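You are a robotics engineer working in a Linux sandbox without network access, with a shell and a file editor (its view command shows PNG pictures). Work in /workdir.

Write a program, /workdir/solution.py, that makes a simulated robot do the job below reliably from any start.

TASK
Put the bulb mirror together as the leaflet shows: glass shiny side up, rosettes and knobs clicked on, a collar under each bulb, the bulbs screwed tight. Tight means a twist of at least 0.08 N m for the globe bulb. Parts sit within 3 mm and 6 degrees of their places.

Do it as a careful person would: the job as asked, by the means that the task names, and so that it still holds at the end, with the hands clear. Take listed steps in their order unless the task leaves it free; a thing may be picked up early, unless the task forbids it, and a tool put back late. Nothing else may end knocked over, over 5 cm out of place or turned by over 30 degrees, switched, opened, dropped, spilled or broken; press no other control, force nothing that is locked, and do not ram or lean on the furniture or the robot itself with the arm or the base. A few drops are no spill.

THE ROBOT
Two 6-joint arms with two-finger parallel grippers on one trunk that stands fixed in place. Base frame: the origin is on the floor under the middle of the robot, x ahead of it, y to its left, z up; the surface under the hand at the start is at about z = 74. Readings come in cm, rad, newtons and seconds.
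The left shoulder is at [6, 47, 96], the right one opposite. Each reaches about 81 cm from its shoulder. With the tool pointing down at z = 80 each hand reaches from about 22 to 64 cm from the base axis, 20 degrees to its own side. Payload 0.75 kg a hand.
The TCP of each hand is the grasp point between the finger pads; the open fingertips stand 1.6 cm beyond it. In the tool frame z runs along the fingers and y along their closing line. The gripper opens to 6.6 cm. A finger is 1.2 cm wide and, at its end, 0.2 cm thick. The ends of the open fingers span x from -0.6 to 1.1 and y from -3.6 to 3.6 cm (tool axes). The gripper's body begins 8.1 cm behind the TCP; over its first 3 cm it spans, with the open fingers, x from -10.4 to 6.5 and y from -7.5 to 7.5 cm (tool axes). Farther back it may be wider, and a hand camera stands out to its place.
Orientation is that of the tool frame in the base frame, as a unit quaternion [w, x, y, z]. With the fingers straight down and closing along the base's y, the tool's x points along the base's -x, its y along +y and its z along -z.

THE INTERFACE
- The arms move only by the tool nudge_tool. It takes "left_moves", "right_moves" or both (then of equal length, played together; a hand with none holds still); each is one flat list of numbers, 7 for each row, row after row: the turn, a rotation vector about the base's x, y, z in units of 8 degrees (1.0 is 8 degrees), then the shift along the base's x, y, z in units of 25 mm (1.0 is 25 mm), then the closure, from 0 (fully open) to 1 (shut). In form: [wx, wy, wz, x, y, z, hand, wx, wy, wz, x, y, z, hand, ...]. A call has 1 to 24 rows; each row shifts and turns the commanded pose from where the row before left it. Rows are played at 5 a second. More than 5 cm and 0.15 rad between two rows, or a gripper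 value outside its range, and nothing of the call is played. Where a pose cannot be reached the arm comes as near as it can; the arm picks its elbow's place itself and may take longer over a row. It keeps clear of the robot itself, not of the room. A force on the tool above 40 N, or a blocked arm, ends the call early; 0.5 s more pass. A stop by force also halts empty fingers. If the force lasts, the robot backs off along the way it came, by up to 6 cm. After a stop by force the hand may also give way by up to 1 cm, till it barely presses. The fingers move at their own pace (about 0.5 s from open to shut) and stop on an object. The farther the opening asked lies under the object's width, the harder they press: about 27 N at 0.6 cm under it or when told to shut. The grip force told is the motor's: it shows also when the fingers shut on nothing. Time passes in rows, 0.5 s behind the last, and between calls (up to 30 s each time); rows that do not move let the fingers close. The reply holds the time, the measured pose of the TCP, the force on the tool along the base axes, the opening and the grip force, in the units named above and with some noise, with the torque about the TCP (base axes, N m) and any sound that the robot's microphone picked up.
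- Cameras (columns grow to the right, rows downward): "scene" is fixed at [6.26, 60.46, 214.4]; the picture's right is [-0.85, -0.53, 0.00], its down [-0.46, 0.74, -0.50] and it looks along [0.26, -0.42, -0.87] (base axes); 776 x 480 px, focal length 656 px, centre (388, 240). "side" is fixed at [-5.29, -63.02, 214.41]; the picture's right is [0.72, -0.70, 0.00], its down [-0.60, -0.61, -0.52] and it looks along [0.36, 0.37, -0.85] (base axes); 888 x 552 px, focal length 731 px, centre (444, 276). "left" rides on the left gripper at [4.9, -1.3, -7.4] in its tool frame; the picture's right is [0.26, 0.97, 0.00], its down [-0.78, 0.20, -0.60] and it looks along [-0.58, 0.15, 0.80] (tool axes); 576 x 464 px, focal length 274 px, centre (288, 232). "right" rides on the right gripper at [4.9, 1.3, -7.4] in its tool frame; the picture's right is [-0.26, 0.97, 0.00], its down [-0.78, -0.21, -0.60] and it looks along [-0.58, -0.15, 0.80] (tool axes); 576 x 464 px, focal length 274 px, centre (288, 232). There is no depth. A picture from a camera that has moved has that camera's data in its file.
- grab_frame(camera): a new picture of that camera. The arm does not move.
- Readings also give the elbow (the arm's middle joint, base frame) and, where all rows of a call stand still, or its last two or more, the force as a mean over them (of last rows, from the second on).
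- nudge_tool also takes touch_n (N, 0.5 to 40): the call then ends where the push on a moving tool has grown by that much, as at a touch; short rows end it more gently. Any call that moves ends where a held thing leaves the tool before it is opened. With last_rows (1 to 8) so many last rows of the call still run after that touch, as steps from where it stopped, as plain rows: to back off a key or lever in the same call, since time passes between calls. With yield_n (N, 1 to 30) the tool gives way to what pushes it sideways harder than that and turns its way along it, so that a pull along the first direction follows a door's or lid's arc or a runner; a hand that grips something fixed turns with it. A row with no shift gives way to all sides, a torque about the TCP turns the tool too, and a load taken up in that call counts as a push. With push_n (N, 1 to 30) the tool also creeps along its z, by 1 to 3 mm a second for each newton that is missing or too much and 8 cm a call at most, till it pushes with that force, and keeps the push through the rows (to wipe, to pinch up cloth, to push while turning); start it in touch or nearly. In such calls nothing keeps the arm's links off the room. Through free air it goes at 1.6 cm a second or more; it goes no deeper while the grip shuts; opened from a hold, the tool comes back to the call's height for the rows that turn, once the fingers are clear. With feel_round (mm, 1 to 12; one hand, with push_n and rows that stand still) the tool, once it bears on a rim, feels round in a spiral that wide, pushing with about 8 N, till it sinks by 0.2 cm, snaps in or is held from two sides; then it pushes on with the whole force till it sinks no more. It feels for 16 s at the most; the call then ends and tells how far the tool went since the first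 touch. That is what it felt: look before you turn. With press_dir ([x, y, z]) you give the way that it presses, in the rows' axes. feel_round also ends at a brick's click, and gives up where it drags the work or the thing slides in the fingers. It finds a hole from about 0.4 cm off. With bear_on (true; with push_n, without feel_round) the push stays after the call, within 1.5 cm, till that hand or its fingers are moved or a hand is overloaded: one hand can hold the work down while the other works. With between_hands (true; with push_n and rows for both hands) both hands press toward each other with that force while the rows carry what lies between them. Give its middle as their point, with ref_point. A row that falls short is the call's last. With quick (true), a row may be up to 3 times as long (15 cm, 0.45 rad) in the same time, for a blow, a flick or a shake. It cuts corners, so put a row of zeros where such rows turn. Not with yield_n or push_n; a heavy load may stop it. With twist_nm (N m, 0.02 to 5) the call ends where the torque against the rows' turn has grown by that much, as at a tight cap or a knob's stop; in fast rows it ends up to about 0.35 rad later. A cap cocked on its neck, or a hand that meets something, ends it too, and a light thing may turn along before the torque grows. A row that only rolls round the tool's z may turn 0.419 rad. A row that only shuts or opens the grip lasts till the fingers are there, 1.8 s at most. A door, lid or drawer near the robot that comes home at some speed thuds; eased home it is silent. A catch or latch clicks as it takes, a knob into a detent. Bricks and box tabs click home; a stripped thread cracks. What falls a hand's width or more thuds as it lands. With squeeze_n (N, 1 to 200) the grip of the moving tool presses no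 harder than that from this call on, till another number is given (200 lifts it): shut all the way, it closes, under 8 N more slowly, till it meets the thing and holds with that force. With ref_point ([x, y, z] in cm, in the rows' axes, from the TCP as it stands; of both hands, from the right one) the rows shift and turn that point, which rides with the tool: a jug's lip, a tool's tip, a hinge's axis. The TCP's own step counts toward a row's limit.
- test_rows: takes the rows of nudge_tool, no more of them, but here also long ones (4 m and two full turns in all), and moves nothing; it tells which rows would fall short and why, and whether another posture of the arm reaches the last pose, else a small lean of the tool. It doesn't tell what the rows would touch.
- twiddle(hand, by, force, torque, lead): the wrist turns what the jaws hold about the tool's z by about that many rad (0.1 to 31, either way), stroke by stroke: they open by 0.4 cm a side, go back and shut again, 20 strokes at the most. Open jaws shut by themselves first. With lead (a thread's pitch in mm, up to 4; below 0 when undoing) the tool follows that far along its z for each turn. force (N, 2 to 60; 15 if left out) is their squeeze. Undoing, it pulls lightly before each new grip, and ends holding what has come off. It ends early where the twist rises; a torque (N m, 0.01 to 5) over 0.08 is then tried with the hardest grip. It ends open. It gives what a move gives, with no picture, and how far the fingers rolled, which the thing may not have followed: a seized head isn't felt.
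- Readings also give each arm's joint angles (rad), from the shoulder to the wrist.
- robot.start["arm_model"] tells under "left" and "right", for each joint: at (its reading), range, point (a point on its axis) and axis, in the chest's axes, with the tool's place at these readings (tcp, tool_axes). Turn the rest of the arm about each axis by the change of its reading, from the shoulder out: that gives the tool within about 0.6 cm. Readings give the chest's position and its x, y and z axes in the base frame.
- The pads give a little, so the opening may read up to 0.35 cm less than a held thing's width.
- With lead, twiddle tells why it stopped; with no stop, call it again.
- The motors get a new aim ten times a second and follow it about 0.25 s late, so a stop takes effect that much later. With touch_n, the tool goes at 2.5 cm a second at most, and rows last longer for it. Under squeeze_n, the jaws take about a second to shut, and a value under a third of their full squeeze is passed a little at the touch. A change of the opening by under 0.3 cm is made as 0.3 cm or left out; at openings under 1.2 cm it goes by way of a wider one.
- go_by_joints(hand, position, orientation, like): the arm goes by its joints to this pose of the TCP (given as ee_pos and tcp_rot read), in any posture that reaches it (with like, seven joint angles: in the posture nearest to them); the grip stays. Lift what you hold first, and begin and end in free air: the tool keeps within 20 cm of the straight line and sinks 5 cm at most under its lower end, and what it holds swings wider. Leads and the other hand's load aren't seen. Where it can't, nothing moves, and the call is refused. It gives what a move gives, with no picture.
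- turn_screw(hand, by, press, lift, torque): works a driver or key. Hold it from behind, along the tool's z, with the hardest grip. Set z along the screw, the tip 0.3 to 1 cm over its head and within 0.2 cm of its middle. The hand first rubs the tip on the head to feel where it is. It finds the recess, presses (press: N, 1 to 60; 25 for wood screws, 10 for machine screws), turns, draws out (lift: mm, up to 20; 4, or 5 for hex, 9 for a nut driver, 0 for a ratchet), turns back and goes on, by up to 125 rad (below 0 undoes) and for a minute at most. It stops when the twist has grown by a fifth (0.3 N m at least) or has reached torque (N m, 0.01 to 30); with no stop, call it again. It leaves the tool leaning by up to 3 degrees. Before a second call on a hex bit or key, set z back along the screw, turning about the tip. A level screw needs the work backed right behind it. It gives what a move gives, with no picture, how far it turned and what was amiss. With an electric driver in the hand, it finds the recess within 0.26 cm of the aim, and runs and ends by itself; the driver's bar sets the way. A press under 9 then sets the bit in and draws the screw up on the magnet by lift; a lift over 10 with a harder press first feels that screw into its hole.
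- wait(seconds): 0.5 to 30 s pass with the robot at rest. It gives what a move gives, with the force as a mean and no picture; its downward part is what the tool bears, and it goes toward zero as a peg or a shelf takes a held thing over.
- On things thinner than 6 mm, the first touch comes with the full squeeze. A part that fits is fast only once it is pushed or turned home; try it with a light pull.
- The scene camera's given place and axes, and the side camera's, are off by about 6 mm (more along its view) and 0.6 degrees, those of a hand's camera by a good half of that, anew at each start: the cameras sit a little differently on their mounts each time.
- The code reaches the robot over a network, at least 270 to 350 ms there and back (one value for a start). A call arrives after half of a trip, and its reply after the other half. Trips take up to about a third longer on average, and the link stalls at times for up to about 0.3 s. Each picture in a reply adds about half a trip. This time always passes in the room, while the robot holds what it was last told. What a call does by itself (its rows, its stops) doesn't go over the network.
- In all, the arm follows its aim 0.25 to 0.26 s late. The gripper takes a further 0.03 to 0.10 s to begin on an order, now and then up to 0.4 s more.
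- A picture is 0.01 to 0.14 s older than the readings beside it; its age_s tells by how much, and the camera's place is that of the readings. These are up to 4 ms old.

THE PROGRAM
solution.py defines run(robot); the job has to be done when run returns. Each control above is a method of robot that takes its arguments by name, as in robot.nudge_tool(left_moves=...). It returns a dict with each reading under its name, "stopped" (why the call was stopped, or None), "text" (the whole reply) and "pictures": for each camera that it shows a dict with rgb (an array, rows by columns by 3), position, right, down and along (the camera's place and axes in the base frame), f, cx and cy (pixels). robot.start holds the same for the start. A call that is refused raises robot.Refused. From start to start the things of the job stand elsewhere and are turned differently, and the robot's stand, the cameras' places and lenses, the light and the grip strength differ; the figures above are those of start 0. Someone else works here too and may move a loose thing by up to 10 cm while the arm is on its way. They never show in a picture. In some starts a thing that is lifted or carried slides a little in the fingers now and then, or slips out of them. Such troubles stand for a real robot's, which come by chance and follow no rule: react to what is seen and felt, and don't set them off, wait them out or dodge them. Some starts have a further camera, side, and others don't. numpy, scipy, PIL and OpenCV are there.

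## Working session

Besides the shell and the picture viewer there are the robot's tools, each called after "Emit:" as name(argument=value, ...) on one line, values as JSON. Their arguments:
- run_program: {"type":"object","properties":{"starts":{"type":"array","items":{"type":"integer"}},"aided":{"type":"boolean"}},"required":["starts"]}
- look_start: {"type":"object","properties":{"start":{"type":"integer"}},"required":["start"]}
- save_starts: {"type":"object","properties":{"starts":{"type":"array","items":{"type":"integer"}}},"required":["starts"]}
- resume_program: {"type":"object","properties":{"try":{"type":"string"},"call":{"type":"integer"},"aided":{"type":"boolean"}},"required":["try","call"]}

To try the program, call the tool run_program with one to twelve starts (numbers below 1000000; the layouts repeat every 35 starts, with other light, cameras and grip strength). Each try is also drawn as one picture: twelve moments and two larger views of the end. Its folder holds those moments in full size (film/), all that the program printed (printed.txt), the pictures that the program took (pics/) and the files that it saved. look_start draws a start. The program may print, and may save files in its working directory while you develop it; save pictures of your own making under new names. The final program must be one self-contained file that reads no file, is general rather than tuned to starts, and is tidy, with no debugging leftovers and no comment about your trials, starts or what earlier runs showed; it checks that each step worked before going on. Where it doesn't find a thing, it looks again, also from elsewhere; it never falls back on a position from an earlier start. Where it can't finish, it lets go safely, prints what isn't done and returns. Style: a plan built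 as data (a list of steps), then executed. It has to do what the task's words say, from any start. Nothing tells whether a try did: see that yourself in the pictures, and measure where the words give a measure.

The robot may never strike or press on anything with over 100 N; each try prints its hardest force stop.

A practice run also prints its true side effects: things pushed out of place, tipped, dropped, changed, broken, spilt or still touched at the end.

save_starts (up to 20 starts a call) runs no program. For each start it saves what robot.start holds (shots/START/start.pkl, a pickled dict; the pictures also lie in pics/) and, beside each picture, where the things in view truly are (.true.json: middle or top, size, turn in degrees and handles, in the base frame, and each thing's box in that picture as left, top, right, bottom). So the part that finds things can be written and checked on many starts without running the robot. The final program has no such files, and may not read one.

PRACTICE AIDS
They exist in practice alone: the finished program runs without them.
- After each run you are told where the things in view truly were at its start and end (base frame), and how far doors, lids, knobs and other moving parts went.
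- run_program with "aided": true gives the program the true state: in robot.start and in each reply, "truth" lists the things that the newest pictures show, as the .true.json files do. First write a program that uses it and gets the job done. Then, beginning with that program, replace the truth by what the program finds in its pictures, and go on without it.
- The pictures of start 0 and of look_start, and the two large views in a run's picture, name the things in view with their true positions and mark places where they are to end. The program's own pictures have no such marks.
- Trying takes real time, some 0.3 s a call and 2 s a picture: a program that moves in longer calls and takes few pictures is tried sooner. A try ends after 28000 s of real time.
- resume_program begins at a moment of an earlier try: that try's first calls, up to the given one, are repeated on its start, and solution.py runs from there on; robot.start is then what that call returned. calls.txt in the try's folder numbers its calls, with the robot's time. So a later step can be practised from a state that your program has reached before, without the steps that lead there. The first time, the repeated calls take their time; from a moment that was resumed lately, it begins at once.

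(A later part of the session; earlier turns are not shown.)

```bash
cd /workdir; ls; cat dev/cfg.json; wc -l dev/src/*; cat dev/h0.py; ls runs | tail -5
```

```text
dev
pics
runs
shots
solution.py
start0
v
{"*":{"tries":4}}
   236 dev/src/a_base.py
   298 dev/src/b_arm.py
   314 dev/src/c_vision.py
   256 dev/src/c_vision2.py
   128 dev/src/d_eyes.py
   183 dev/src/e_table.py
   218 dev/src/f_routes.py
   160 dev/src/g_hands.py
   320 dev/src/h_parts.py
   191 dev/src/i_glass.py
    71 dev/src/j_plan.py
  2375 total
# development harness: logging, checkpoints
import os, traceback, json, glob
START=int(os.getcwd().split('start')[-1].split('_')[0]) if 'start' in os.getcwd() else -1
CFG=json.load(open('/workdir/dev/cfg.json'))
KINDS={k.name:k for k in (BULB,COLLAR,ROSETTE,WHITE_KNOB,ORANGE_KNOB,STAND)}
pp=lambda P: None if P is None else (P.p,P.R)
up=lambda t: None if t is None else Pose(*t)
def state_of(job):
    T=job.table
    return dict(state=job.eyes.state.copy(),spread=job.eyes.spread.copy(),floor=None if T.floor is None else T.floor.astype(np.float32),loose=[(p.kind.name,pp(p.pose),p.match) for p in T.loose],
      placed={ALL_SLOTS.index(s):z for s,z in T.placed.items()},fast=[ALL_SLOTS.index(s) for s in T.fast],glass=pp(T.loose_glass),seated=T.glass_seated,rack=pp(T.rack),arms=[(a.command,a.bias,a.closure,a.astray,a.joints,a.width,a.load and (a.load.kind.name,pp(a.load.pose))) for a in job.arms])
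def restore(job,S):
    T=job.table; job.eyes.state=S['state']; job.eyes.spread=S['spread']; T.floor=S['floor']; T.loose=[Part(KINDS[n],up(p),m) for n,p,m in S['loose']]
    T.placed={ALL_SLOTS[i]:z for i,z in S['placed'].items()}; T.fast={ALL_SLOTS[i] for i in S.get('fast',[])}; T.loose_glass=up(S['glass']); T.rack=up(S['rack']); T.glass_seated=S.get('seated',bool(S['placed']))
    for a,(c,b,cl,ast,q,w,l) in zip(job.arms,S['arms']):
        a.command,a.bias,a.closure,a.astray,a.joints,a.width=c,b,cl,ast,q,w; a.errors=job.eyes.state[job.eyes.slots[a.name]]; a.load=l and Part(KINDS[l[0]],up(l[1]))
DF=open('detail.txt','w') if START>=0 else sys.stdout
def P(*a,**k): _print(*a,**k,file=DF); DF.flush()
_print=print
def print(*a,**k):
    P('>>>',*a,**k); _print('@%d'%G['rb'].n,*[str(x)[:150] for x in a],**k); sys.stdout.flush()
class Rec:
    def __init__(s,robot,start=None,n=0):
        s.r=robot; s.Refused=robot.Refused; s.start=start or robot.start; s.n=n; s.t=0; s.f=open('log.pkl','wb'); s.truth=None
        pickle.dump({k:({c:dict(p) for c,p in v.items()} if k=='pictures' else v) for k,v in s.start.items()},open('start.pkl','wb'))
    def __getattr__(s,n):
        def f(**k):
            r=getattr(s.r,n)(**k); s.n+=1; s.t=r.get('t',s.t); s.truth=r.get('truth',s.truth); s.last=r
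            if 'left_moves' in k: G['F']=G.get('F',[])[-12:]+[r['left_ft_force']]
            pickle.dump((s.n,n,k,{a:b for a,b in r.items() if a!='pictures'}),s.f); s.f.flush()
            if r.get('heard','snap')!='snap' or 'out of reach' in r['text']: print('!!',r.get('heard',''),[l[58:130] for l in r['text'].split('\n') if 'out of reach' in l] or '')
            return r
        return f
def hook(cls,name,after=None,before=None):
    old=getattr(cls,name) if cls else globals()[name]
    def new(*a,**k):
        if before: before(*a,**k)
        r=old(*a,**k)
        if after: after(r,*a,**k)
        return r
    setattr(cls,name,new) if cls else globals().__setitem__(name,new)
G={}
def lean_in(held): return np.arctan2(-held.axis[0],-held.axis[2])/DEG
def near_truth(part):
    T=[t for t in (G['rb'].truth or []) if part.kind.name in t['name'] and 'frame' not in t['name'] and (part.kind is not BULB or 'globe' in t['name'])]
    c=part.pose((0,0,part.kind.height/2)); F=[t for t in (G['rb'].truth or []) if 'frame' in t['name']]
    if not T or not F: return ''
    c=c-[*(G['job'].eyes.frame.p[:2]-F[0]['centre'][:2]),0]; t=min(T,key=lambda t:norm(t['centre']-c))
    return ' truth%s t%d'%(np.round((c-t['centre'])*10).astype(int),t['tilt']) if norm(c-t['centre'])<3 else ''
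def saw(v,eyes,arm,*a):
    j=G['job']; S=state_of(j); S['floor']=None; S['spread']=S['spread'].astype(np.float32)
    pickle.dump(dict(n=G['rb'].n,tag=G.get('tag'),arm=arm.name,jpg=cv2.imencode('.png',v.rgb)[1],f=v.f,centre=v.centre,pose=pp(v.pose),tool=pp(v.tool),reg=v.registered,S=S,truth=G['rb'].truth),G['vf']); G['vf'].flush()
    G['regs']=G.get('regs','')+'-+'[v.registered]
def desc(p): return '%s%s m%.2f'%(np.round(p.centre,1),'' if p.axis[2]>.999 else ' t%.0f a%.0f'%(angle_between(p.axis,UP)/DEG,heading(p.axis)/DEG),p.match)
def install():
    hook(Eyes,'look',saw)
    hook(None,'plan_hop',lambda h,*a: P('  hop',h and '%s %s lean %.0f tw %.0f open %.1f -> %s cost %.1f'%(h.arm.name,desc(h.part),np.arctan2(-h.grip.pose.R[2,0],-h.grip.pose.R[2,2])/DEG,np.arcsin(h.grip.pose.R[2,1])/DEG,h.grip.opening,'goal' if h.site.slot is h.goal else np.round(h.site.pose.p,1),h.cost),'@%d'%G['rb'].n))
    hook(None,'plan_strokes',lambda h,*a: P('  strokes',h and (h[0].name,round(np.arctan2(-h[1].pose.R[2,0],-h[1].pose.R[2,2])/DEG),h[2][[0,-1]]/DEG)))
    hook(None,'plan_glass',lambda h,*a: P('  glassplan',h))
    hook(None,'fit_glass',lambda r,*a: P('  glass',(G['job'].eyes.frame.inverse()@r[0]).p,turn_of((G['job'].eyes.frame.inverse()@r[0]).R)/DEG,'%.2f'%r[1],[(t['centre'],t['yaw'],t['tilt']) for t in (G['rb'].truth or []) if 'glass' in t['name'] or 'frame' in t['name']] or ''))
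    hook(Fitter,'find_again',lambda r,j,v,p: P('   again',np.round((r.centre-p.centre)*10,1),'%.0f'%(angle_between(r.axis,p.axis)/DEG),near_truth(r)))
    hook(None,'fit_load',lambda r,v,l,g: P('   load %.2f'%r.match,r.centre,'lean %.0f y %.0f'%(lean_in(r),np.arcsin(r.axis[1])/DEG),'reg' if v.registered else '',near_truth(r.seen_from(v.tool))))
    def at_slot(tag):
        def f(r,a,*x,**k):
            if G.get('in'): P(' %s%s'%(tag,np.round(((G['job'].eyes.frame.inverse()@a.pose)(a.load.pose.p)-(*G['in'].at,G['in'].home))*10,1)),(str(G['rb'].last['stopped'])[29:60] if tag=='F' else ''),end='')
        return f
    hook(Arm,'creep',at_slot('c')); hook(Arm,'feel',at_slot('F')); hook(Arm,'lean_on',at_slot('L'))
    def inned(r,j,a,slot,**k):
        G['in']=None; P(' F',G['rb'].last[a.name+'_ft_force'][2],a.heard)
        if not r: print('set_in',slot.kind.name,r,a.heard)
    hook(Fitter,'press_home',lambda r,j,s: P('  pressed',s.kind.name,[round(x[2]) for x in G['F'][-12:]]))
    hook(Fitter,'set_in',inned,lambda j,a,slot,**k: (G.update({'in':slot}),P('   in',end='')))
    hook(Hands,'map_table',lambda r,j: P('  found',{k:[round(p.match,2) for p in j.table.loose if p.kind.name==k] for k in KINDS}))
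    hook(Hands,'search',lambda r,j,k: P('  search',k.name,[desc(p) for p in j.table.loose if p.kind is k]))
    hook(Hands,'look_closer',lambda r,j,p: P('  closer',p.kind.name,desc(p),'->',desc(j.table.loose[-1]) if j.table.loose and j.table.loose[-1].kind is p.kind and norm(j.table.loose[-1].centre-p.centre)<3 else None))
    def fitted(r,views,guess,*a,**k):
        if sys._getframe(2).f_code.co_name=='find_again': P('   m%.2f'%r.match,end='')
        if sys._getframe(2).f_code.co_name=='offset_in': P('   at %s m%.2f'%(guess.kind.name,r.match),np.round((r.centre-guess.centre)*10,1),''.join('-+'[v.registered] for v in views))
    hook(None,'fit_part',fitted)
    def gripped(r,a,w,sq=None):
        if G.get('tag','').startswith('screw') and w>1: P(' %.2f'%G.get('tw',0),end='')
    hook(Arm,'grip',gripped,lambda a,*x: G.update(tw=a.twist))
class Stop(Exception): pass
def run(robot):
    global TRIES
    C={**CFG.get('*',{}),**CFG.get(str(START),{})}; first=0; TRIES=C.get('tries',TRIES); plan=build_plan(); index={id(s):i for i,s in enumerate(plan)}
    if 'at' in C:
        d='/workdir/runs/'+C['at'][0]; n=C['at'][1]; f=open(d+'/looks.pkl','rb')
        while (L:=pickle.load(f))['n']!=n: pass
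        S=L['S']; S['spread']=S['spread'].astype(float); S['floor']=pickle.load(open(sorted(glob.glob(d+'/cp*.pkl'),key=os.path.getmtime)[-1],'rb'))[1]['floor']
        rb=Rec(robot,pickle.load(open(d+'/start.pkl','rb')),n); job=Assembler(rb); restore(job,S)
        G.update(rb=rb,job=job,vf=open('looks.pkl','wb')); install(); return experiment(job)
    if 'resume' in C:
        d='/workdir/runs/'+C['resume'][0]; first=C['resume'][1]; n,S=pickle.load(open(f'{d}/cp{first}.pkl','rb')); rb=Rec(robot,pickle.load(open(d+'/start.pkl','rb')),n)
        job=Assembler(rb); restore(job,S)
    else: rb=Rec(robot); job=Assembler(rb)
    G.update(rb=rb,job=job,vf=open('looks.pkl','wb')); install()
    plan=[s for i,s in enumerate(plan) if i not in C.get('skip',[]) and i<=C.get('last',99) and (i>=first or s.done and s.is_done(job))]
    def before(step,job):
        i=index[id(step)]; P('  regs',G.get('regs'),'cpu %.0f'%(time.process_time()-G.get('t0',0))); G.update({'tag':step.name,'in':None,'regs':'','t0':time.process_time()})
        if not os.path.exists(f'cp{i}.pkl'): pickle.dump((rb.n,state_of(job)),open(f'cp{i}.pkl','wb'))
        P(f'#{i} call {rb.n} t {rb.t:.0f} {step.name}')
    hook(Step,'carry_out',None,before)
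    try:
        execute(job,plan); pickle.dump((rb.n,state_of(job)),open('cp%d.pkl'%(C.get('last',98)+1),'wb')); P('#end call',rb.n)
        with suppress(Trouble,robot.Refused): job.stand_clear()
    except Exception: _print(traceback.format_exc()[-900:])
    print('left',[index[id(s)] for s in plan if not s.is_done(job)],'cpu %.0f'%time.process_time())
028_start38
029_start38
029_start64
029_start73
029_start99
```

Emit:
run_program(starts=[44,47,48,49,50,53], aided=true)

```text
start 44: the program ran to its end; ended at 986 s after 453 calls; force stops 0; side effects: none; picture: runs/030_start44/film.png
truly, at the start (base frame, cm): bulb mirror frame middle [42.6, 4.0, 76.8], turned -89.0 degrees; square looking glass middle [51.0, 36.6, 76.8], turned -91.0 degrees; bulb collar middle [40.8, -20.9, 75.9], turned -90.0 degrees; bulb collar middle [40.8, -27.5, 75.9], turned -90.0 degrees; bulb collar middle [42.4, -38.3, 75.7], turned 115.0 degrees; bulb collar middle [31.0, -18.6, 75.9], turned 19.0 degrees; bulb collar middle [33.8, -27.5, 75.9], turned -90.0 degrees; bulb collar middle [35.1, -37.3, 75.9], turned -103.0 degrees; globe bulb middle [64.2, -22.0, 75.7], turned -169.0 degrees; globe bulb middle [56.8, -27.5, 78.6], turned -90.0 degrees; globe bulb middle [59.6, -39.4, 75.7], turned 162.0 degrees; globe bulb middle [49.8, -20.9, 78.6], turned -90.0 degrees; globe bulb middle [49.8, -27.5, 78.6], turned -90.0 degrees; globe bulb middle [49.8, -34.1, 78.6], turned -90.0 degrees; corner rosette middle [38.0, 44.8, 75.5], turned -91.0 degrees; corner rosette middle [37.9, 39.5, 75.5], turned -91.0 degrees
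truly, at the end (base frame, cm): bulb mirror frame middle [42.6, 4.0, 76.8], turned -89.0 degrees; square looking glass middle [45.2, 4.1, 78.6], turned -89.0 degrees; bulb collar middle [40.8, -20.9, 75.9], turned -90.0 degrees; bulb collar middle [40.8, -27.5, 75.9], turned -90.0 degrees; bulb collar middle [42.4, -38.3, 75.7], turned 115.0 degrees; bulb collar middle [31.0, -18.6, 75.9], turned 19.0 degrees; bulb collar middle [33.8, -27.5, 75.9], turned -90.0 degrees; bulb collar middle [35.1, -37.3, 75.9], turned -103.0 degrees; globe bulb middle [64.2, -22.0, 75.7], turned -169.0 degrees; globe bulb middle [56.8, -27.5, 78.6], turned -90.0 degrees; globe bulb middle [59.6, -39.4, 75.7], turned 162.0 degrees; globe bulb middle [49.8, -20.9, 78.6], turned -90.0 degrees; globe bulb middle [49.8, -27.5, 78.6], turned -90.0 degrees; globe bulb middle [49.8, -34.1, 78.6], turned -90.0 degrees; corner rosette middle [35.9, -9.1, 78.6], turned -111.0 degrees; corner rosette middle [55.4, -5.8, 79.5], turned -10.0 degrees
@215 set the rosette at (-7.6, -10.1): the rosette is not at its place
@285 set the rosette at (-7.6, -10.1): no rosette is within reach
@366 set the rosette at (-7.6, -10.1): no rosette is within reach
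@447 set the rosette at (-7.6, -10.1): no rosette is within reach
@453 left [11, 12, 13, 14, 15, 16, 17, 18, 19, 20, 21, 22, 23, 24, 25, 26, 27, 28, 29, 30, 31, 32, 33, 34, 35] cpu 56

start 47: the program ran to its end; ended at 2560 s after 1108 calls; force stops 0; side effects: none; picture: runs/030_start47/film.png
truly, at the start (base frame, cm): bulb mirror frame middle [50.8, -0.9, 76.8], turned -92.0 degrees; square looking glass middle [56.8, 31.2, 76.8], turned -93.0 degrees; bulb collar middle [44.7, -25.6, 75.9], turned -92.0 degrees; bulb collar middle [44.5, -32.2, 75.9], turned -92.0 degrees; bulb collar middle [45.8, -39.6, 75.9], turned 158.0 degrees; bulb collar middle [37.8, -25.3, 75.9], turned -92.0 degrees; bulb collar middle [37.5, -31.9, 75.9], turned -92.0 degrees; bulb collar middle [33.8, -40.3, 75.9], turned 47.0 degrees; globe bulb middle [72.7, -41.8, 75.7], turned 5.0 degrees; globe bulb middle [63.0, -29.2, 77.1], turned -57.0 degrees; globe bulb middle [61.6, -35.5, 76.5], turned 91.0 degrees; globe bulb middle [53.7, -26.0, 78.6], turned -92.0 degrees; globe bulb middle [53.5, -32.6, 78.6], turned -92.0 degrees; globe bulb middle [53.2, -39.2, 78.6], turned -92.0 degrees; corner rosette middle [44.0, 39.7, 75.5], turned -93.0 degrees; corner rosette middle [43.8, 34.5, 75.5], turned -93.0 degrees
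truly, at the end (base frame, cm): bulb mirror frame middle [49.9, -0.3, 76.8], turned -90.0 degrees; square looking glass middle [52.5, -0.4, 78.6], turned -90.0 degrees; bulb collar middle [60.9, -15.1, 78.3], turned -40.0 degrees; bulb collar middle [52.5, 14.5, 78.3], turned -39.0 degrees; bulb collar middle [61.0, 14.5, 78.3], turned -144.0 degrees; bulb collar middle [52.5, -15.0, 78.3], turned -89.0 degrees; bulb collar middle [43.9, 14.4, 78.3], turned -120.0 degrees; bulb collar middle [44.0, -15.1, 78.3], turned 109.0 degrees; globe bulb middle [52.5, -15.1, 81.3], turned -85.0 degrees; globe bulb middle [43.9, 14.5, 81.3], turned 160.0 degrees; globe bulb middle [44.0, -15.1, 81.3], turned -128.0 degrees; globe bulb middle [60.9, 14.5, 81.3], turned 50.0 degrees; globe bulb middle [61.0, -15.1, 81.3], turned -36.0 degrees; globe bulb middle [52.4, 14.5, 81.3], turned 78.0 degrees; corner rosette middle [42.4, -10.4, 79.5], turned 130.0 degrees; corner rosette middle [42.3, 9.8, 79.5], turned -111.0 degrees
@968 set the white knob at (-12.0, 4.5): the white knob is not at its place
@1015 set the white knob at (-12.0, 4.5): the frame cannot be found
@1060 set the white knob at (-12.0, 4.5): the frame cannot be found
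@1105 set the white knob at (-12.0, 4.5): the frame cannot be found
@1108 left [32, 33, 34, 35] cpu 118

start 48: the program ran to its end; ended at 2383 s after 1016 calls; force stops 0; side effects: none; picture: runs/030_start48/film.png
truly, at the start (base frame, cm): bulb mirror frame middle [45.0, -5.7, 76.8], turned -90.0 degrees; square looking glass middle [53.8, 27.0, 76.8], turned -91.0 degrees; bulb collar middle [41.5, -28.1, 75.9], turned 113.0 degrees; bulb collar middle [40.8, -37.5, 75.9], turned -90.0 degrees; bulb collar middle [39.4, -43.9, 75.9], turned 134.0 degrees; bulb collar middle [33.8, -30.9, 75.9], turned -90.0 degrees; bulb collar middle [33.8, -37.5, 75.9], turned -90.0 degrees; bulb collar middle [30.9, -48.3, 75.7], turned -41.0 degrees; globe bulb middle [56.8, -30.9, 78.6], turned -90.0 degrees; globe bulb middle [68.1, -48.5, 75.7], turned -28.0 degrees; globe bulb middle [71.3, -44.6, 75.7], turned 142.0 degrees; globe bulb middle [49.8, -30.9, 78.6], turned -90.0 degrees; globe bulb middle [49.8, -37.5, 78.6], turned -90.0 degrees; globe bulb middle [49.8, -44.1, 78.6], turned -90.0 degrees; corner rosette middle [40.9, 35.2, 75.5], turned -91.0 degrees; corner rosette middle [40.8, 29.9, 75.5], turned -91.0 degrees
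truly, at the end (base frame, cm): bulb mirror frame middle [44.8, -5.5, 76.8], turned -90.0 degrees; square looking glass middle [47.4, -5.6, 78.6], turned -90.0 degrees; bulb collar middle [55.9, -20.2, 78.3], turned -168.0 degrees; bulb collar middle [55.8, 9.3, 78.3], turned -43.0 degrees; bulb collar middle [47.4, -20.3, 78.3], turned 150.0 degrees; bulb collar middle [38.8, 9.3, 78.3], turned 20.0 degrees; bulb collar middle [38.9, -20.3, 78.3], turned -37.0 degrees; bulb collar middle [47.3, 9.3, 78.3], turned 153.0 degrees; globe bulb middle [55.8, -20.3, 81.3], turned -70.0 degrees; globe bulb middle [38.8, -20.3, 81.3], turned 49.0 degrees; globe bulb middle [38.8, 9.3, 81.3], turned -134.0 degrees; globe bulb middle [55.8, 9.3, 81.3], turned -30.0 degrees; globe bulb middle [47.3, 9.3, 81.3], turned 50.0 degrees; globe bulb middle [47.3, -20.3, 81.3], turned 39.0 degrees; corner rosette middle [37.2, -15.6, 79.5], turned -82.0 degrees; corner rosette middle [37.2, 4.6, 79.5], turned -113.0 degrees
@23 find the frame: it found no way there; nothing moved
@310 set the collar at (2.5, 14.8): the collar is not at its place
@1015 left [] cpu 112

start 49: the program ran to its end; ended at 1076 s after 511 calls; force stops 0; side effects: none; picture: runs/030_start49/film.png
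truly, at the start (base frame, cm): bulb mirror frame middle [45.9, 0.1, 76.8], turned -89.0 degrees; square looking glass middle [50.5, 31.3, 76.8], turned -90.0 degrees; bulb collar middle [39.5, -26.0, 75.9], turned -91.0 degrees; bulb collar middle [39.4, -32.6, 75.9], turned -91.0 degrees; bulb collar middle [39.3, -39.2, 75.9], turned -91.0 degrees; bulb collar middle [32.5, -25.9, 75.9], turned -91.0 degrees; bulb collar middle [32.4, -32.5, 75.9], turned -91.0 degrees; bulb collar middle [28.9, -43.4, 75.6], turned -152.0 degrees; globe bulb middle [67.6, -35.4, 75.7], turned 16.0 degrees; globe bulb middle [50.2, -21.4, 76.0], turned 145.0 degrees; globe bulb middle [69.4, -23.4, 75.7], turned 67.0 degrees; globe bulb middle [44.9, -28.2, 76.5], turned -113.0 degrees; globe bulb middle [48.4, -32.7, 78.6], turned -91.0 degrees; globe bulb middle [48.3, -39.3, 78.6], turned -91.0 degrees; corner rosette middle [39.6, 40.7, 75.5], turned 96.0 degrees; corner rosette middle [34.6, 40.5, 75.5], turned -121.0 degrees
truly, at the end (base frame, cm): bulb mirror frame middle [45.9, 0.1, 76.8], turned -89.0 degrees; square looking glass middle [48.4, 0.2, 78.6], turned -89.0 degrees; bulb collar middle [39.5, -26.0, 75.9], turned -91.0 degrees; bulb collar middle [39.4, -32.6, 75.9], turned -91.0 degrees; bulb collar middle [39.3, -39.2, 75.9], turned -91.0 degrees; bulb collar middle [32.5, -25.9, 75.9], turned -91.0 degrees; bulb collar middle [32.4, -32.5, 75.9], turned -91.0 degrees; bulb collar middle [28.9, -43.4, 75.6], turned -152.0 degrees; globe bulb middle [67.6, -35.4, 75.7], turned 16.0 degrees; globe bulb middle [50.2, -21.4, 76.0], turned 145.0 degrees; globe bulb middle [69.4, -23.4, 75.7], turned 67.0 degrees; globe bulb middle [44.9, -28.2, 76.5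], turned -113.0 degrees; globe bulb middle [48.4, -32.7, 78.6], turned -91.0 degrees; globe bulb middle [48.3, -39.3, 78.6], turned -91.0 degrees; corner rosette middle [62.2, -10.3, 74.7], turned -169.0 degrees; corner rosette middle [38.2, 10.1, 79.5], turned -161.0 degrees
@195 set the rosette at (12.6, -10.1): the rosette is not at its place
@329 set the rosette at (-7.6, -10.1): no rosette is within reach
@390 set the rosette at (-7.6, -10.1): no rosette is within reach
@449 set the rosette at (-7.6, -10.1): no rosette is within reach
@508 set the rosette at (-7.6, -10.1): no rosette is within reach
@511 left [11, 12, 13, 14, 15, 16, 17, 18, 19, 20, 21, 22, 23, 24, 25, 26, 27, 28, 29, 30, 31, 32, 33, 34, 35] cpu 62

start 50: the program ran to its end; ended at 2611 s after 1132 calls; force stops 0; side effects: none; picture: runs/030_start50/film.png
truly, at the start (base frame, cm): bulb mirror frame middle [48.0, 5.3, 76.8], turned -87.0 degrees; square looking glass middle [51.4, 36.4, 76.8], turned -92.0 degrees; bulb collar middle [39.1, -18.8, 75.9], turned 43.0 degrees; bulb collar middle [40.8, -27.5, 75.9], turned -90.0 degrees; bulb collar middle [40.8, -34.1, 75.9], turned -90.0 degrees; bulb collar middle [29.7, -20.6, 75.9], turned -62.0 degrees; bulb collar middle [33.8, -27.5, 75.9], turned -90.0 degrees; bulb collar middle [33.5, -36.0, 75.9], turned -24.0 degrees; globe bulb middle [69.8, -23.2, 75.7], turned -21.0 degrees; globe bulb middle [55.9, -40.2, 76.0], turned 83.0 degrees; globe bulb middle [66.1, -36.3, 75.7], turned -180.0 degrees; globe bulb middle [44.0, -23.0, 76.5], turned -144.0 degrees; globe bulb middle [49.8, -27.5, 78.6], turned -90.0 degrees; globe bulb middle [47.8, -42.6, 75.7], turned 140.0 degrees; corner rosette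 middle [32.6, 45.1, 75.5], turned -1.0 degrees; corner rosette middle [39.2, 44.0, 75.5], turned -152.0 degrees
truly, at the end (base frame, cm): bulb mirror frame middle [47.5, 5.5, 76.8], turned -89.0 degrees; square looking glass middle [50.1, 5.5, 78.6], turned -89.0 degrees; bulb collar middle [58.2, 20.5, 78.3], turned 122.0 degrees; bulb collar middle [58.8, -9.1, 78.3], turned -142.0 degrees; bulb collar middle [49.8, 20.4, 78.3], turned 39.0 degrees; bulb collar middle [50.3, -9.2, 78.3], turned -1.0 degrees; bulb collar middle [41.3, 20.2, 78.3], turned 0.0 degrees; bulb collar middle [41.8, -9.4, 78.3], turned 35.0 degrees; globe bulb middle [49.8, 20.4, 81.3], turned -132.0 degrees; globe bulb middle [41.3, 20.2, 81.3], turned 159.0 degrees; globe bulb middle [41.8, -9.4, 81.3], turned 171.0 degrees; globe bulb middle [58.7, -9.1, 81.3], turned 127.0 degrees; globe bulb middle [58.3, 20.5, 81.3], turned -13.0 degrees; globe bulb middle [50.3, -9.2, 81.3], turned -77.0 degrees; corner rosette middle [40.1, -4.7, 79.5], turned 42.0 degrees; corner rosette middle [39.8, 15.5, 79.5], turned -120.0 degrees
@550 screw tight the bulb at (11.0, -14.8): the bulb has not gone all the way down
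@1132 left [] cpu 121

start 53: the program ran to its end; ended at 686 s after 334 calls; force stops 0; side effects: none; picture: runs/030_start53/film.png
truly, at the start (base frame, cm): bulb mirror frame middle [41.0, 15.4, 76.8], turned -89.0 degrees; square looking glass middle [50.1, 46.6, 76.8], turned -88.0 degrees; bulb collar middle [38.9, -7.7, 75.9], turned 70.0 degrees; bulb collar middle [40.4, -16.6, 75.9], turned -88.0 degrees; bulb collar middle [40.5, -23.2, 75.9], turned -88.0 degrees; bulb collar middle [28.9, -7.2, 75.7], turned -72.0 degrees; bulb collar middle [33.4, -16.7, 75.9], turned -88.0 degrees; bulb collar middle [31.9, -27.8, 75.7], turned 28.0 degrees; globe bulb middle [69.8, -14.1, 75.7], turned -20.0 degrees; globe bulb middle [56.4, -16.1, 78.6], turned -88.0 degrees; globe bulb middle [65.3, -26.1, 75.7], turned -149.0 degrees; globe bulb middle [49.2, -9.7, 78.6], turned -88.0 degrees; globe bulb middle [49.4, -16.3, 78.6], turned -88.0 degrees; globe bulb middle [49.5, -22.9, 78.6], turned -88.0 degrees; corner rosette middle [36.7, 54.1, 75.5], turned -88.0 degrees; corner rosette middle [36.9, 48.8, 75.5], turned -88.0 degrees
truly, at the end (base frame, cm): bulb mirror frame middle [41.0, 15.4, 76.8], turned -89.0 degrees; square looking glass middle [43.6, 15.4, 78.6], turned -89.0 degrees; bulb collar middle [38.9, -7.7, 75.9], turned 70.0 degrees; bulb collar middle [40.4, -16.6, 75.9], turned -88.0 degrees; bulb collar middle [40.5, -23.2, 75.9], turned -88.0 degrees; bulb collar middle [28.9, -7.2, 75.7], turned -72.0 degrees; bulb collar middle [33.4, -16.7, 75.9], turned -88.0 degrees; bulb collar middle [31.9, -27.8, 75.7], turned 28.0 degrees; globe bulb middle [69.8, -14.1, 75.7], turned -20.0 degrees;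 globe bulb middle [56.4, -16.1, 78.6], turned -88.0 degrees; globe bulb middle [65.3, -26.1, 75.7], turned -149.0 degrees; globe bulb middle [49.2, -9.7, 78.6], turned -88.0 degrees; globe bulb middle [49.4, -16.3, 78.6], turned -88.0 degrees; globe bulb middle [49.5, -22.9, 78.6], turned -88.0 degrees; corner rosette middle [53.4, 25.6, 79.5], turned -58.0 degrees; corner rosette middle [61.2, -1.7, 74.7], turned -127.0 degrees
@160 set the rosette at (12.6, -10.1): the rosette is not at its place
@231 set the rosette at (-7.6, -10.1): no rosette is within reach
@265 set the rosette at (-7.6, -10.1): no rosette is within reach
@300 set the rosette at (-7.6, -10.1): no rosette is within reach
@331 set the rosette at (-7.6, -10.1): no rosette is within reach
@334 left [11, 12, 13, 14, 15, 16, 17, 18, 19, 20, 21, 22, 23, 24, 25, 26, 27, 28, 29, 30, 31, 32, 33, 34, 35] cpu 44
```

```bash
cd /workdir; cat dev/src/h_parts.py
```

```text
# ---------------------------------------------------------------- picking and placing

LEAST_TURNS, MOST_TURNS = 2.9, 4.4


class Fitter(Hands):
    """Takes the loose parts to their slots."""

    hop = None

    def fit(self, slot):
        """Brings a part to its slot, by way of other places where one hand cannot do it."""
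        table = self.table
        for _ in range(8):
            parts = self.sure_parts(slot.kind)
            place = slot.pose(self.eyes.frame).p
            in_the_way = [part for part in parts if norm((part.centre - place)[:2]) < 2 * slot.kind.radius]
            for part in in_the_way:
                if norm((part.pose.p - place)[:2]) < .35 and part.pose.p[2] < slot.home + .35 and part.axis[2] > .99:
                    table.loose.remove(part)
                    table.placed[slot] = slot.home
                    return
            hop = plan_hop(table, self.arms, in_the_way or parts, slot, grips_of(slot.kind))
            if slot.kind is BULB and (hop is None or hop.cost > HARD_ROUTE):
                hop = plan_hop(table, self.arms, in_the_way or parts, slot, grips_of(BULB) + skew_grips())
            self.hop = hop
            if hop is None:
                raise Trouble(f"no {slot.kind.name} is within reach")
            if self.pick(hop):
                self.put(hop, [hop.site])
            if slot in table.placed:
                return
        raise Trouble(f"the {slot.kind.name} does not get to its place")

    def free_hands(self):
        """Puts aside what a hand still holds and draws both hands up; tells whether a part was put aside."""
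        put_aside = False
        for arm in self.arms:
            if arm.load and arm.width > self.hop.grip.width - 1:
                put_aside = self.put_aside(self.hop)
            arm.load = None
            if arm.pose.p[2] < 88:
                self.let_go(arm, min(OPENING, arm.width + 1.2))
            arm.grip(OPENING, 200)
        return put_aside

    def put_aside(self, hop):
        """Sets the held part down at a free place, or else lowers it onto whatever is under it."""
        arm, table = hop.arm, self.table
        sites = [site for site in stopovers(table, table.ground(), hop.part.kind) if site.slot not in (hop.goal, hop.site.slot or hop.goal)]
        with suppress(Trouble):
            arm.move(arm.pose.shifted(UP * 2.5), speed=4, loaded=True)
            self.put(hop, sites + [Site(hop.part.pose)] * bool(hop.part.kind is not BULB or hop.part.axis[2] < .9))
            return True
        if arm.load and arm.width > hop.grip.width - 1:
            points = arm.pose(np.vstack([finger_points(arm.width), *arm.load.solids]))
            arm.move(arm.pose.shifted(-UP * (points[:, 2] - table.ground().around(points)[:, 0]).min()), speed=4, loaded=True)
        return False

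    def way_in(self, arm, pose, opening, ground):
        """The direction from which the hand comes to a pose: partly along its fingers, where there is room."""
        slanted = unit(UP - pose.R[:, 2])
        costs = efforts(arm, stacked([pose.shifted(slanted * out) for out in (0, 1, 2, 3.5, 5, 7)]), ground, opening)
        return slanted if costs[1:].max() <= costs[0] + 1 else UP

    def pick(self, hop):
        """Takes up a part. If it lies otherwise than was thought, notes that instead and returns False."""
        arm, part, grip, table = hop.arm, hop.part, hop.grip, self.table
        hold = Pose(R=rot_z(hop.spin)) @ grip.pose
        way = self.way_in(arm, part.pose @ hold, grip.opening, table.ground(without=part))
        arm.closure = 1 - grip.opening / OPENING
        self.go(arm, arm.solve((part.pose @ hold).shifted(way * 6.5)))
        view = self.look(arm)
        table.loose.remove(part)
        seen = self.find_again(view, part)
        pose = Pose(seen.pose.p, swing(part.axis, seen.axis) @ part.pose.R) @ hold
        elsewhere = norm(seen.centre - part.centre) > .7 or angle_between(seen.axis, part.axis) > 12 * DEG
        if elsewhere or not arm.chain([arm.pose, pose.shifted(way * 1.5), pose], arm.joints):
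            table.loose.append(Part(seen.kind, seen.pose, float(not elsewhere)))
            return False
        arm.move(pose.shifted(way * 1.5), speed=10)
        arm.move(pose, speed=4)
        arm.aim(TIP, pose(TIP), within=.14, tries=2)
        arm.grip(0, 15 if part.kind is BULB else 20)
        if not grip.width - .8 < arm.width < (grip.width + grip.opening) / 2:
            raise Trouble(f"the fingers did not close on the {part.kind.name}")
        if part.kind is BULB and abs(part.pose.p[2] - MAT_Z) < .4 and part.axis[2] > .9:
            table.loose.append(Part(STAND, Pose((*seen.pose.p[:2], MAT_Z))))
        arm.load = between_fingers(seen.seen_from(arm.pose.inverse()), grip)
        arm.creep(arm.load.pose.p, arm.pose(arm.load.pose.p) + UP * 3.0, loaded=True)
        self.eyes.doubt_frame(.2 * (seen.pose.p[2] > PLATE_Z - .5))
        self.check_load(arm, grip)
        return True

    def find_again(self, view, part):
        """A part as a picture from close by shows it."""
        upright = part.axis[2] > .999
        tilt = .015 if upright or part.kind is BULB else .1
        spread = np.diag(np.array([.3, .3, .1 if upright else .25, tilt, tilt, tilt]) ** 2)
        seen = fit_part([view], part, spread=spread, wobble=.02, reaches=(.6, .4, .3, .2, .12, .08), by_shade=part.kind is not BULB)
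        if seen.match < .45:
            raise Trouble(f"the {part.kind.name} is no longer where it was")
        return part_at(part.kind, seen.centre) if upright else seen

    def check_load(self, arm, grip):
        """Sees how the part really sits in the fingers, and tells whether the picture bears that out."""
        if arm.width < grip.width - 1:
            raise Trouble(f"the {arm.load.kind.name} has slipped out")
        view = copy.copy(self.look(arm))
        view.hidden = np.zeros_like(view.hidden)
        seen = fit_load(view, arm.load, grip)
        if seen.match > .35:
            arm.load = seen
        return seen.match > .35

    def put(self, hop, sites):
        """Sets the held part down at the easiest of these sites, and into its slot if it has one."""
        arm, grip, table, kind = hop.arm, hop.grip, self.table, hop.part.kind
        poses = stacked([site.pose @ spun(arm.load.pose.inverse()) for site in sites])
        costs = efforts(arm, poses, table.ground(), grip.opening)
        if not np.isfinite(costs.min(initial=np.inf)):
            raise Trouble(f"the {kind.name} cannot be set down as it is held")
        best = np.unravel_index(costs.argmin(), costs.shape)
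        site, pose, slot = sites[best[0]], poses[best], sites[best[0]].slot

        def over(height):
            goal = slot.pose(self.eyes.frame).shifted(UP * (slot.top - slot.home)) if slot else site.pose
            return pose_with(arm.load.pose.p, goal.p + UP * height, swing(pose.R @ arm.load.axis, goal.R[:, 2]) @ pose.R)

        self.go(arm, arm.solve(over(2.6)))
        for attempt in range(3):
            seen = self.check_load(arm, grip)
            arm.move(over(.9), speed=6)
            if slot is None:
                arm.move(over(-.15), speed=3, loaded=True)
                break
            if not (self.check_load(arm, grip) or seen):
                raise Trouble(f"the {kind.name} cannot be made out in the fingers")
            arm.move(over(.4), speed=3)
            if self.set_in(arm, slot, feeling=kind is not BULB or attempt == 2):
                break
            arm.relax()
            arm.move(over(2.6), speed=4, loaded=True)
        else:
            raise Trouble(f"the {kind.name} does not go into its place")
        part = arm.load.seen_from(arm.pose)
        if slot is hop.goal:
            table.placed[slot] = slot.home
        elif slot:
            table.loose.append(Part(kind, slot.pose(self.eyes.frame)))
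        else:
            table.loose.append(table.at_rest(Part(kind, part.pose, float(part.axis[2] > .99))))
        self.let_go(arm, grip.opening)
        if slot is hop.goal and "snap" in arm.heard and slot.clicks:
            table.fast.add(slot)
        elif slot is hop.goal:
            self.confirm(slot, [self.look(arm)])

    def confirm(self, slot, views):
        """Makes sure that the pictures show a slot's part at its place; if not, it counts as missing again."""
        if self.offset_in(slot, views) > (1.0 if slot.kind is BULB else .5):
            del self.table.placed[slot]
            raise Trouble(f"the {slot.kind.name} is not at its place")

    def press_home(self, slot):
        """Presses with the shut fingers on a part that sits on its pin, till it clicks."""
        part = Part(slot.kind, slot.pose(self.eyes.frame))
        poses = pose_with(TIP, part.pose(UP * (slot.kind.height + 1)), DOWNWARD)
        arm, best = self.easiest(poses, 0, 8 * (1 + DOWNWARD[:, 2, 2]))
        arm.closure = 1
        self.go(arm, arm.solve(poses[best].shifted(UP * 2.5)))
        self.look(arm)
        top = slot.pose(self.eyes.frame)(UP * slot.kind.height)
        arm.move(pose_with(TIP, top + UP * 1.0, poses[best].R), speed=5)
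        arm.aim(TIP, top + UP * .6)
        arm.heard = ""
        arm.creep(TIP, top - UP * .2, loaded=True)
        for _ in range(8):
            if "snap" not in arm.heard:
                arm.lean_on(TIP, -UP * 4)
        if "snap" in arm.heard:
            self.table.fast.add(slot)
        self.eyes.doubt_frame(.1)
        self.let_go(arm, 0)
        arm.grip(OPENING)
        if slot not in self.table.fast:
            self.confirm(slot, [self.look(arm)])
            raise Trouble(f"the {slot.kind.name} does not click")

    def easiest(self, poses, width, extra=0):
        """The arm that works best at one of these poses, and which pose that is."""
        costs = np.array([efforts(arm, poses, self.table.ground(), width) + extra for arm in self.arms])
        which, best = np.unravel_index(costs.argmin(), costs.shape)
        return self.arms[which], best

    def set_in(self, arm, slot, feeling):
        """Lowers the part onto its pin or into its hole, feeling for that if need be; tells whether it went home."""
        point, place = arm.load.pose.p, slot.pose(self.eyes.frame).p * (1, 1, 0)
        arm.heard = ""

        def below(z):
            return arm.pose(point)[2] < z

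        def clicked():
            return slot.clicks and "snap" in arm.heard

        arm.aim(point, place + UP * (slot.top + .35))
        arm.creep(point, place + UP * (slot.top - .9), speed=2, loaded=True)
        self.eyes.doubt_frame(.05)
        if feeling and not clicked() and not below(slot.top - .3):
            arm.feel(4, 10 if slot.clicks else 4)
            self.eyes.doubt_frame(.15)
        if not clicked() and not below(slot.top - .3):
            return False
        if not clicked() and not below(slot.home + .25):
            arm.creep(point, arm.pose(point) * (1, 1, 0) + UP * (slot.home - .35), loaded=True)
        for _ in range(3 if slot.clicks else not below(slot.home + .2)):
            if not clicked():
                arm.lean_on(point, -UP * 4)
        return clicked() or below(slot.home + slot.slack) and not below(slot.home - .7)

    def let_go(self, arm, opening):
        arm.relax()
        arm.grip(opening, 200)
        part, arm.load = arm.load and arm.load.seen_from(arm.pose), None
        way = self.way_in(arm, arm.pose, opening, self.table.ground(without=part))
        arm.move(arm.pose.shifted(way * 5), speed=8)

    def tighten(self, slot):
        """Turns a bulb clockwise, stroke by stroke, till the twist has risen and the fingers slip on it."""
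        table = self.table
        strokes = plan_strokes(table, self.arms, slot)
        if strokes is None:
            raise Trouble("no hand can turn the bulb")
        arm, grip, spins = strokes
        stroke, twists = (spins[-1] - spins[0]) / (2 * np.pi), []

        def at(spin):
            return Pose(self.eyes.frame((*slot.at, table.placed[slot])), rot_z(spin)) @ grip.pose

        arm.closure = 1 - grip.opening / OPENING
        self.go(arm, arm.solve(at(spins[-1]).shifted(UP * 5.5)))
        self.confirm(slot, [self.look(arm)])
        arm.move(at(spins[-1]), speed=7)
        while True:
            arm.aim(GLOBE_PAD, at(spins[-1])(GLOBE_PAD), within=.17, tries=1)
            arm.grip(0, 10)
            table.placed[slot] = max(TIGHT_Z + .01, table.placed[slot] - THREAD_PITCH * stroke)
            arm.move(*map(at, spins[-2::-1]), speed=25, loaded=True)
            twists.append(arm.twist)
            turns = len(twists) * stroke
            if turns > MOST_TURNS or turns > LEAST_TURNS and min(twists[-2:]) > np.median(twists[:-2]) + .11:
                break
            arm.grip(grip.opening, 200)
            arm.move(*map(at, spins[1:]), speed=25)
        self.eyes.doubt_frame(.1)
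        self.let_go(arm, grip.opening)
        if self.offset_in(slot, [self.look(arm)]) > .45:
            table.placed[slot] = (slot.home + TIGHT_Z) / 2
            raise Trouble("the bulb has not gone all the way down")
        table.placed[slot] = TIGHT_Z
        table.fast.add(slot)

    def offset_in(self, slot, views):
        """How far the pictures show a slot's part from where it should be; infinite if they do not show it."""
        part = Part(slot.kind, Pose(self.eyes.frame((*slot.at, self.table.placed[slot]))))
        bulbs = [other for other in self.table.mounted() if other.kind is BULB and norm(other.centre - part.centre) > .1]
        views = [view.without([solid for other in bulbs for solid in other.solids
                               if norm(other.centre - view.pose.p) < norm(part.centre - view.pose.p)]) for view in views]
        seen = fit_part(views, Part(GLOBE, part.pose) if slot.kind is BULB else part, shift=.4, tilt=.02, wobble=.05)
        return norm(seen.centre - part.centre) if seen.match > .35 else np.inf

    def inspect(self):
        """Looks at the parts that lie loose in their slots; those that are not there count as missing again."""
        views = [view for view in self.look_round(FRAME_LOOKS) if view.registered]
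        if len(views) < 2:
            raise Trouble("the frame is not where it was")
        for slot in set(self.table.placed) - self.table.fast:
            with suppress(Trouble):
                self.confirm(slot, views)


def between_fingers(part, grip):
    """A part in the tool's frame, as the closed fingers centre and align it."""
    axis = part.axis if part.kind is BULB and grip.width > 2 else part.axis * (1, 0, 1)
    return part_at(part.kind, part.centre * (1, 0, 1), axis)


def fit_load(view, load, grip):
    """How a picture of the hand's own camera shows a part in its fingers."""
    def fitted(guess, lean, twist):
        spread = np.kron(np.eye(2), view.tool.R) * np.array([.25, .04, .25, twist, lean, twist])
        seen = fit_part([view], guess.seen_from(view.tool), spread=spread @ spread.T, wobble=.01,
                        reaches=(.45, .3, .2, .12, .08, .06), by_shade=False)
        return seen.seen_from(view.tool.inverse())

    def best_of(guesses, lean, twist):
        fits = []
        for guess in guesses:
            fits.append(fitted(guess, lean, twist))
            if fits[0].match > .7:
                break
        return max(fits, key=lambda fit: fit.match - .3 * angle_between(fit.axis, load.axis) - .1 * norm(fit.centre - load.centre))

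    if load.kind is not BULB or grip.width < 2:
        return best_of([part_at(load.kind, load.centre + UP * slide, rot_y(turn) @ load.axis)
                        for slide in (0, .5) for turn in (0, .4, -.4)], .08, .01)
    seen = best_of([part_at(BULB, load.centre + slide, load.axis) for slide in ((0, 0, 0), (0, 0, .6), (-.6, 0, 0), (.6, 0, 0))], .001, .001)
    for reach in (60 * DEG, 3 * DEG):
        turns = np.linspace(-reach, reach, 61)[:, None], np.linspace(-1, 1, 21) * min(reach, 20 * DEG)
        lean, twist = np.arctan2(seen.axis[0], seen.axis[2]) + turns[0], np.arcsin(seen.axis[1]) + turns[1]
        axes = (rot_y(lean) @ rot_x(-twist))[..., 2].reshape(-1, 3)
        change = np.arccos(np.clip(axes @ load.axis, -1, 1))
        evidence = neck_evidence(view, view.tool(seen.centre), axes @ view.tool.R.T)
        scores = evidence + 1.8 / (1 + (change / (7 * DEG)) ** 2) - .5 * change
        seen = fitted(part_at(BULB, seen.centre, axes[scores.argmax()]), .001, .001)
        seen.match *= evidence[scores.argmax()] > -.2
    return seen
```

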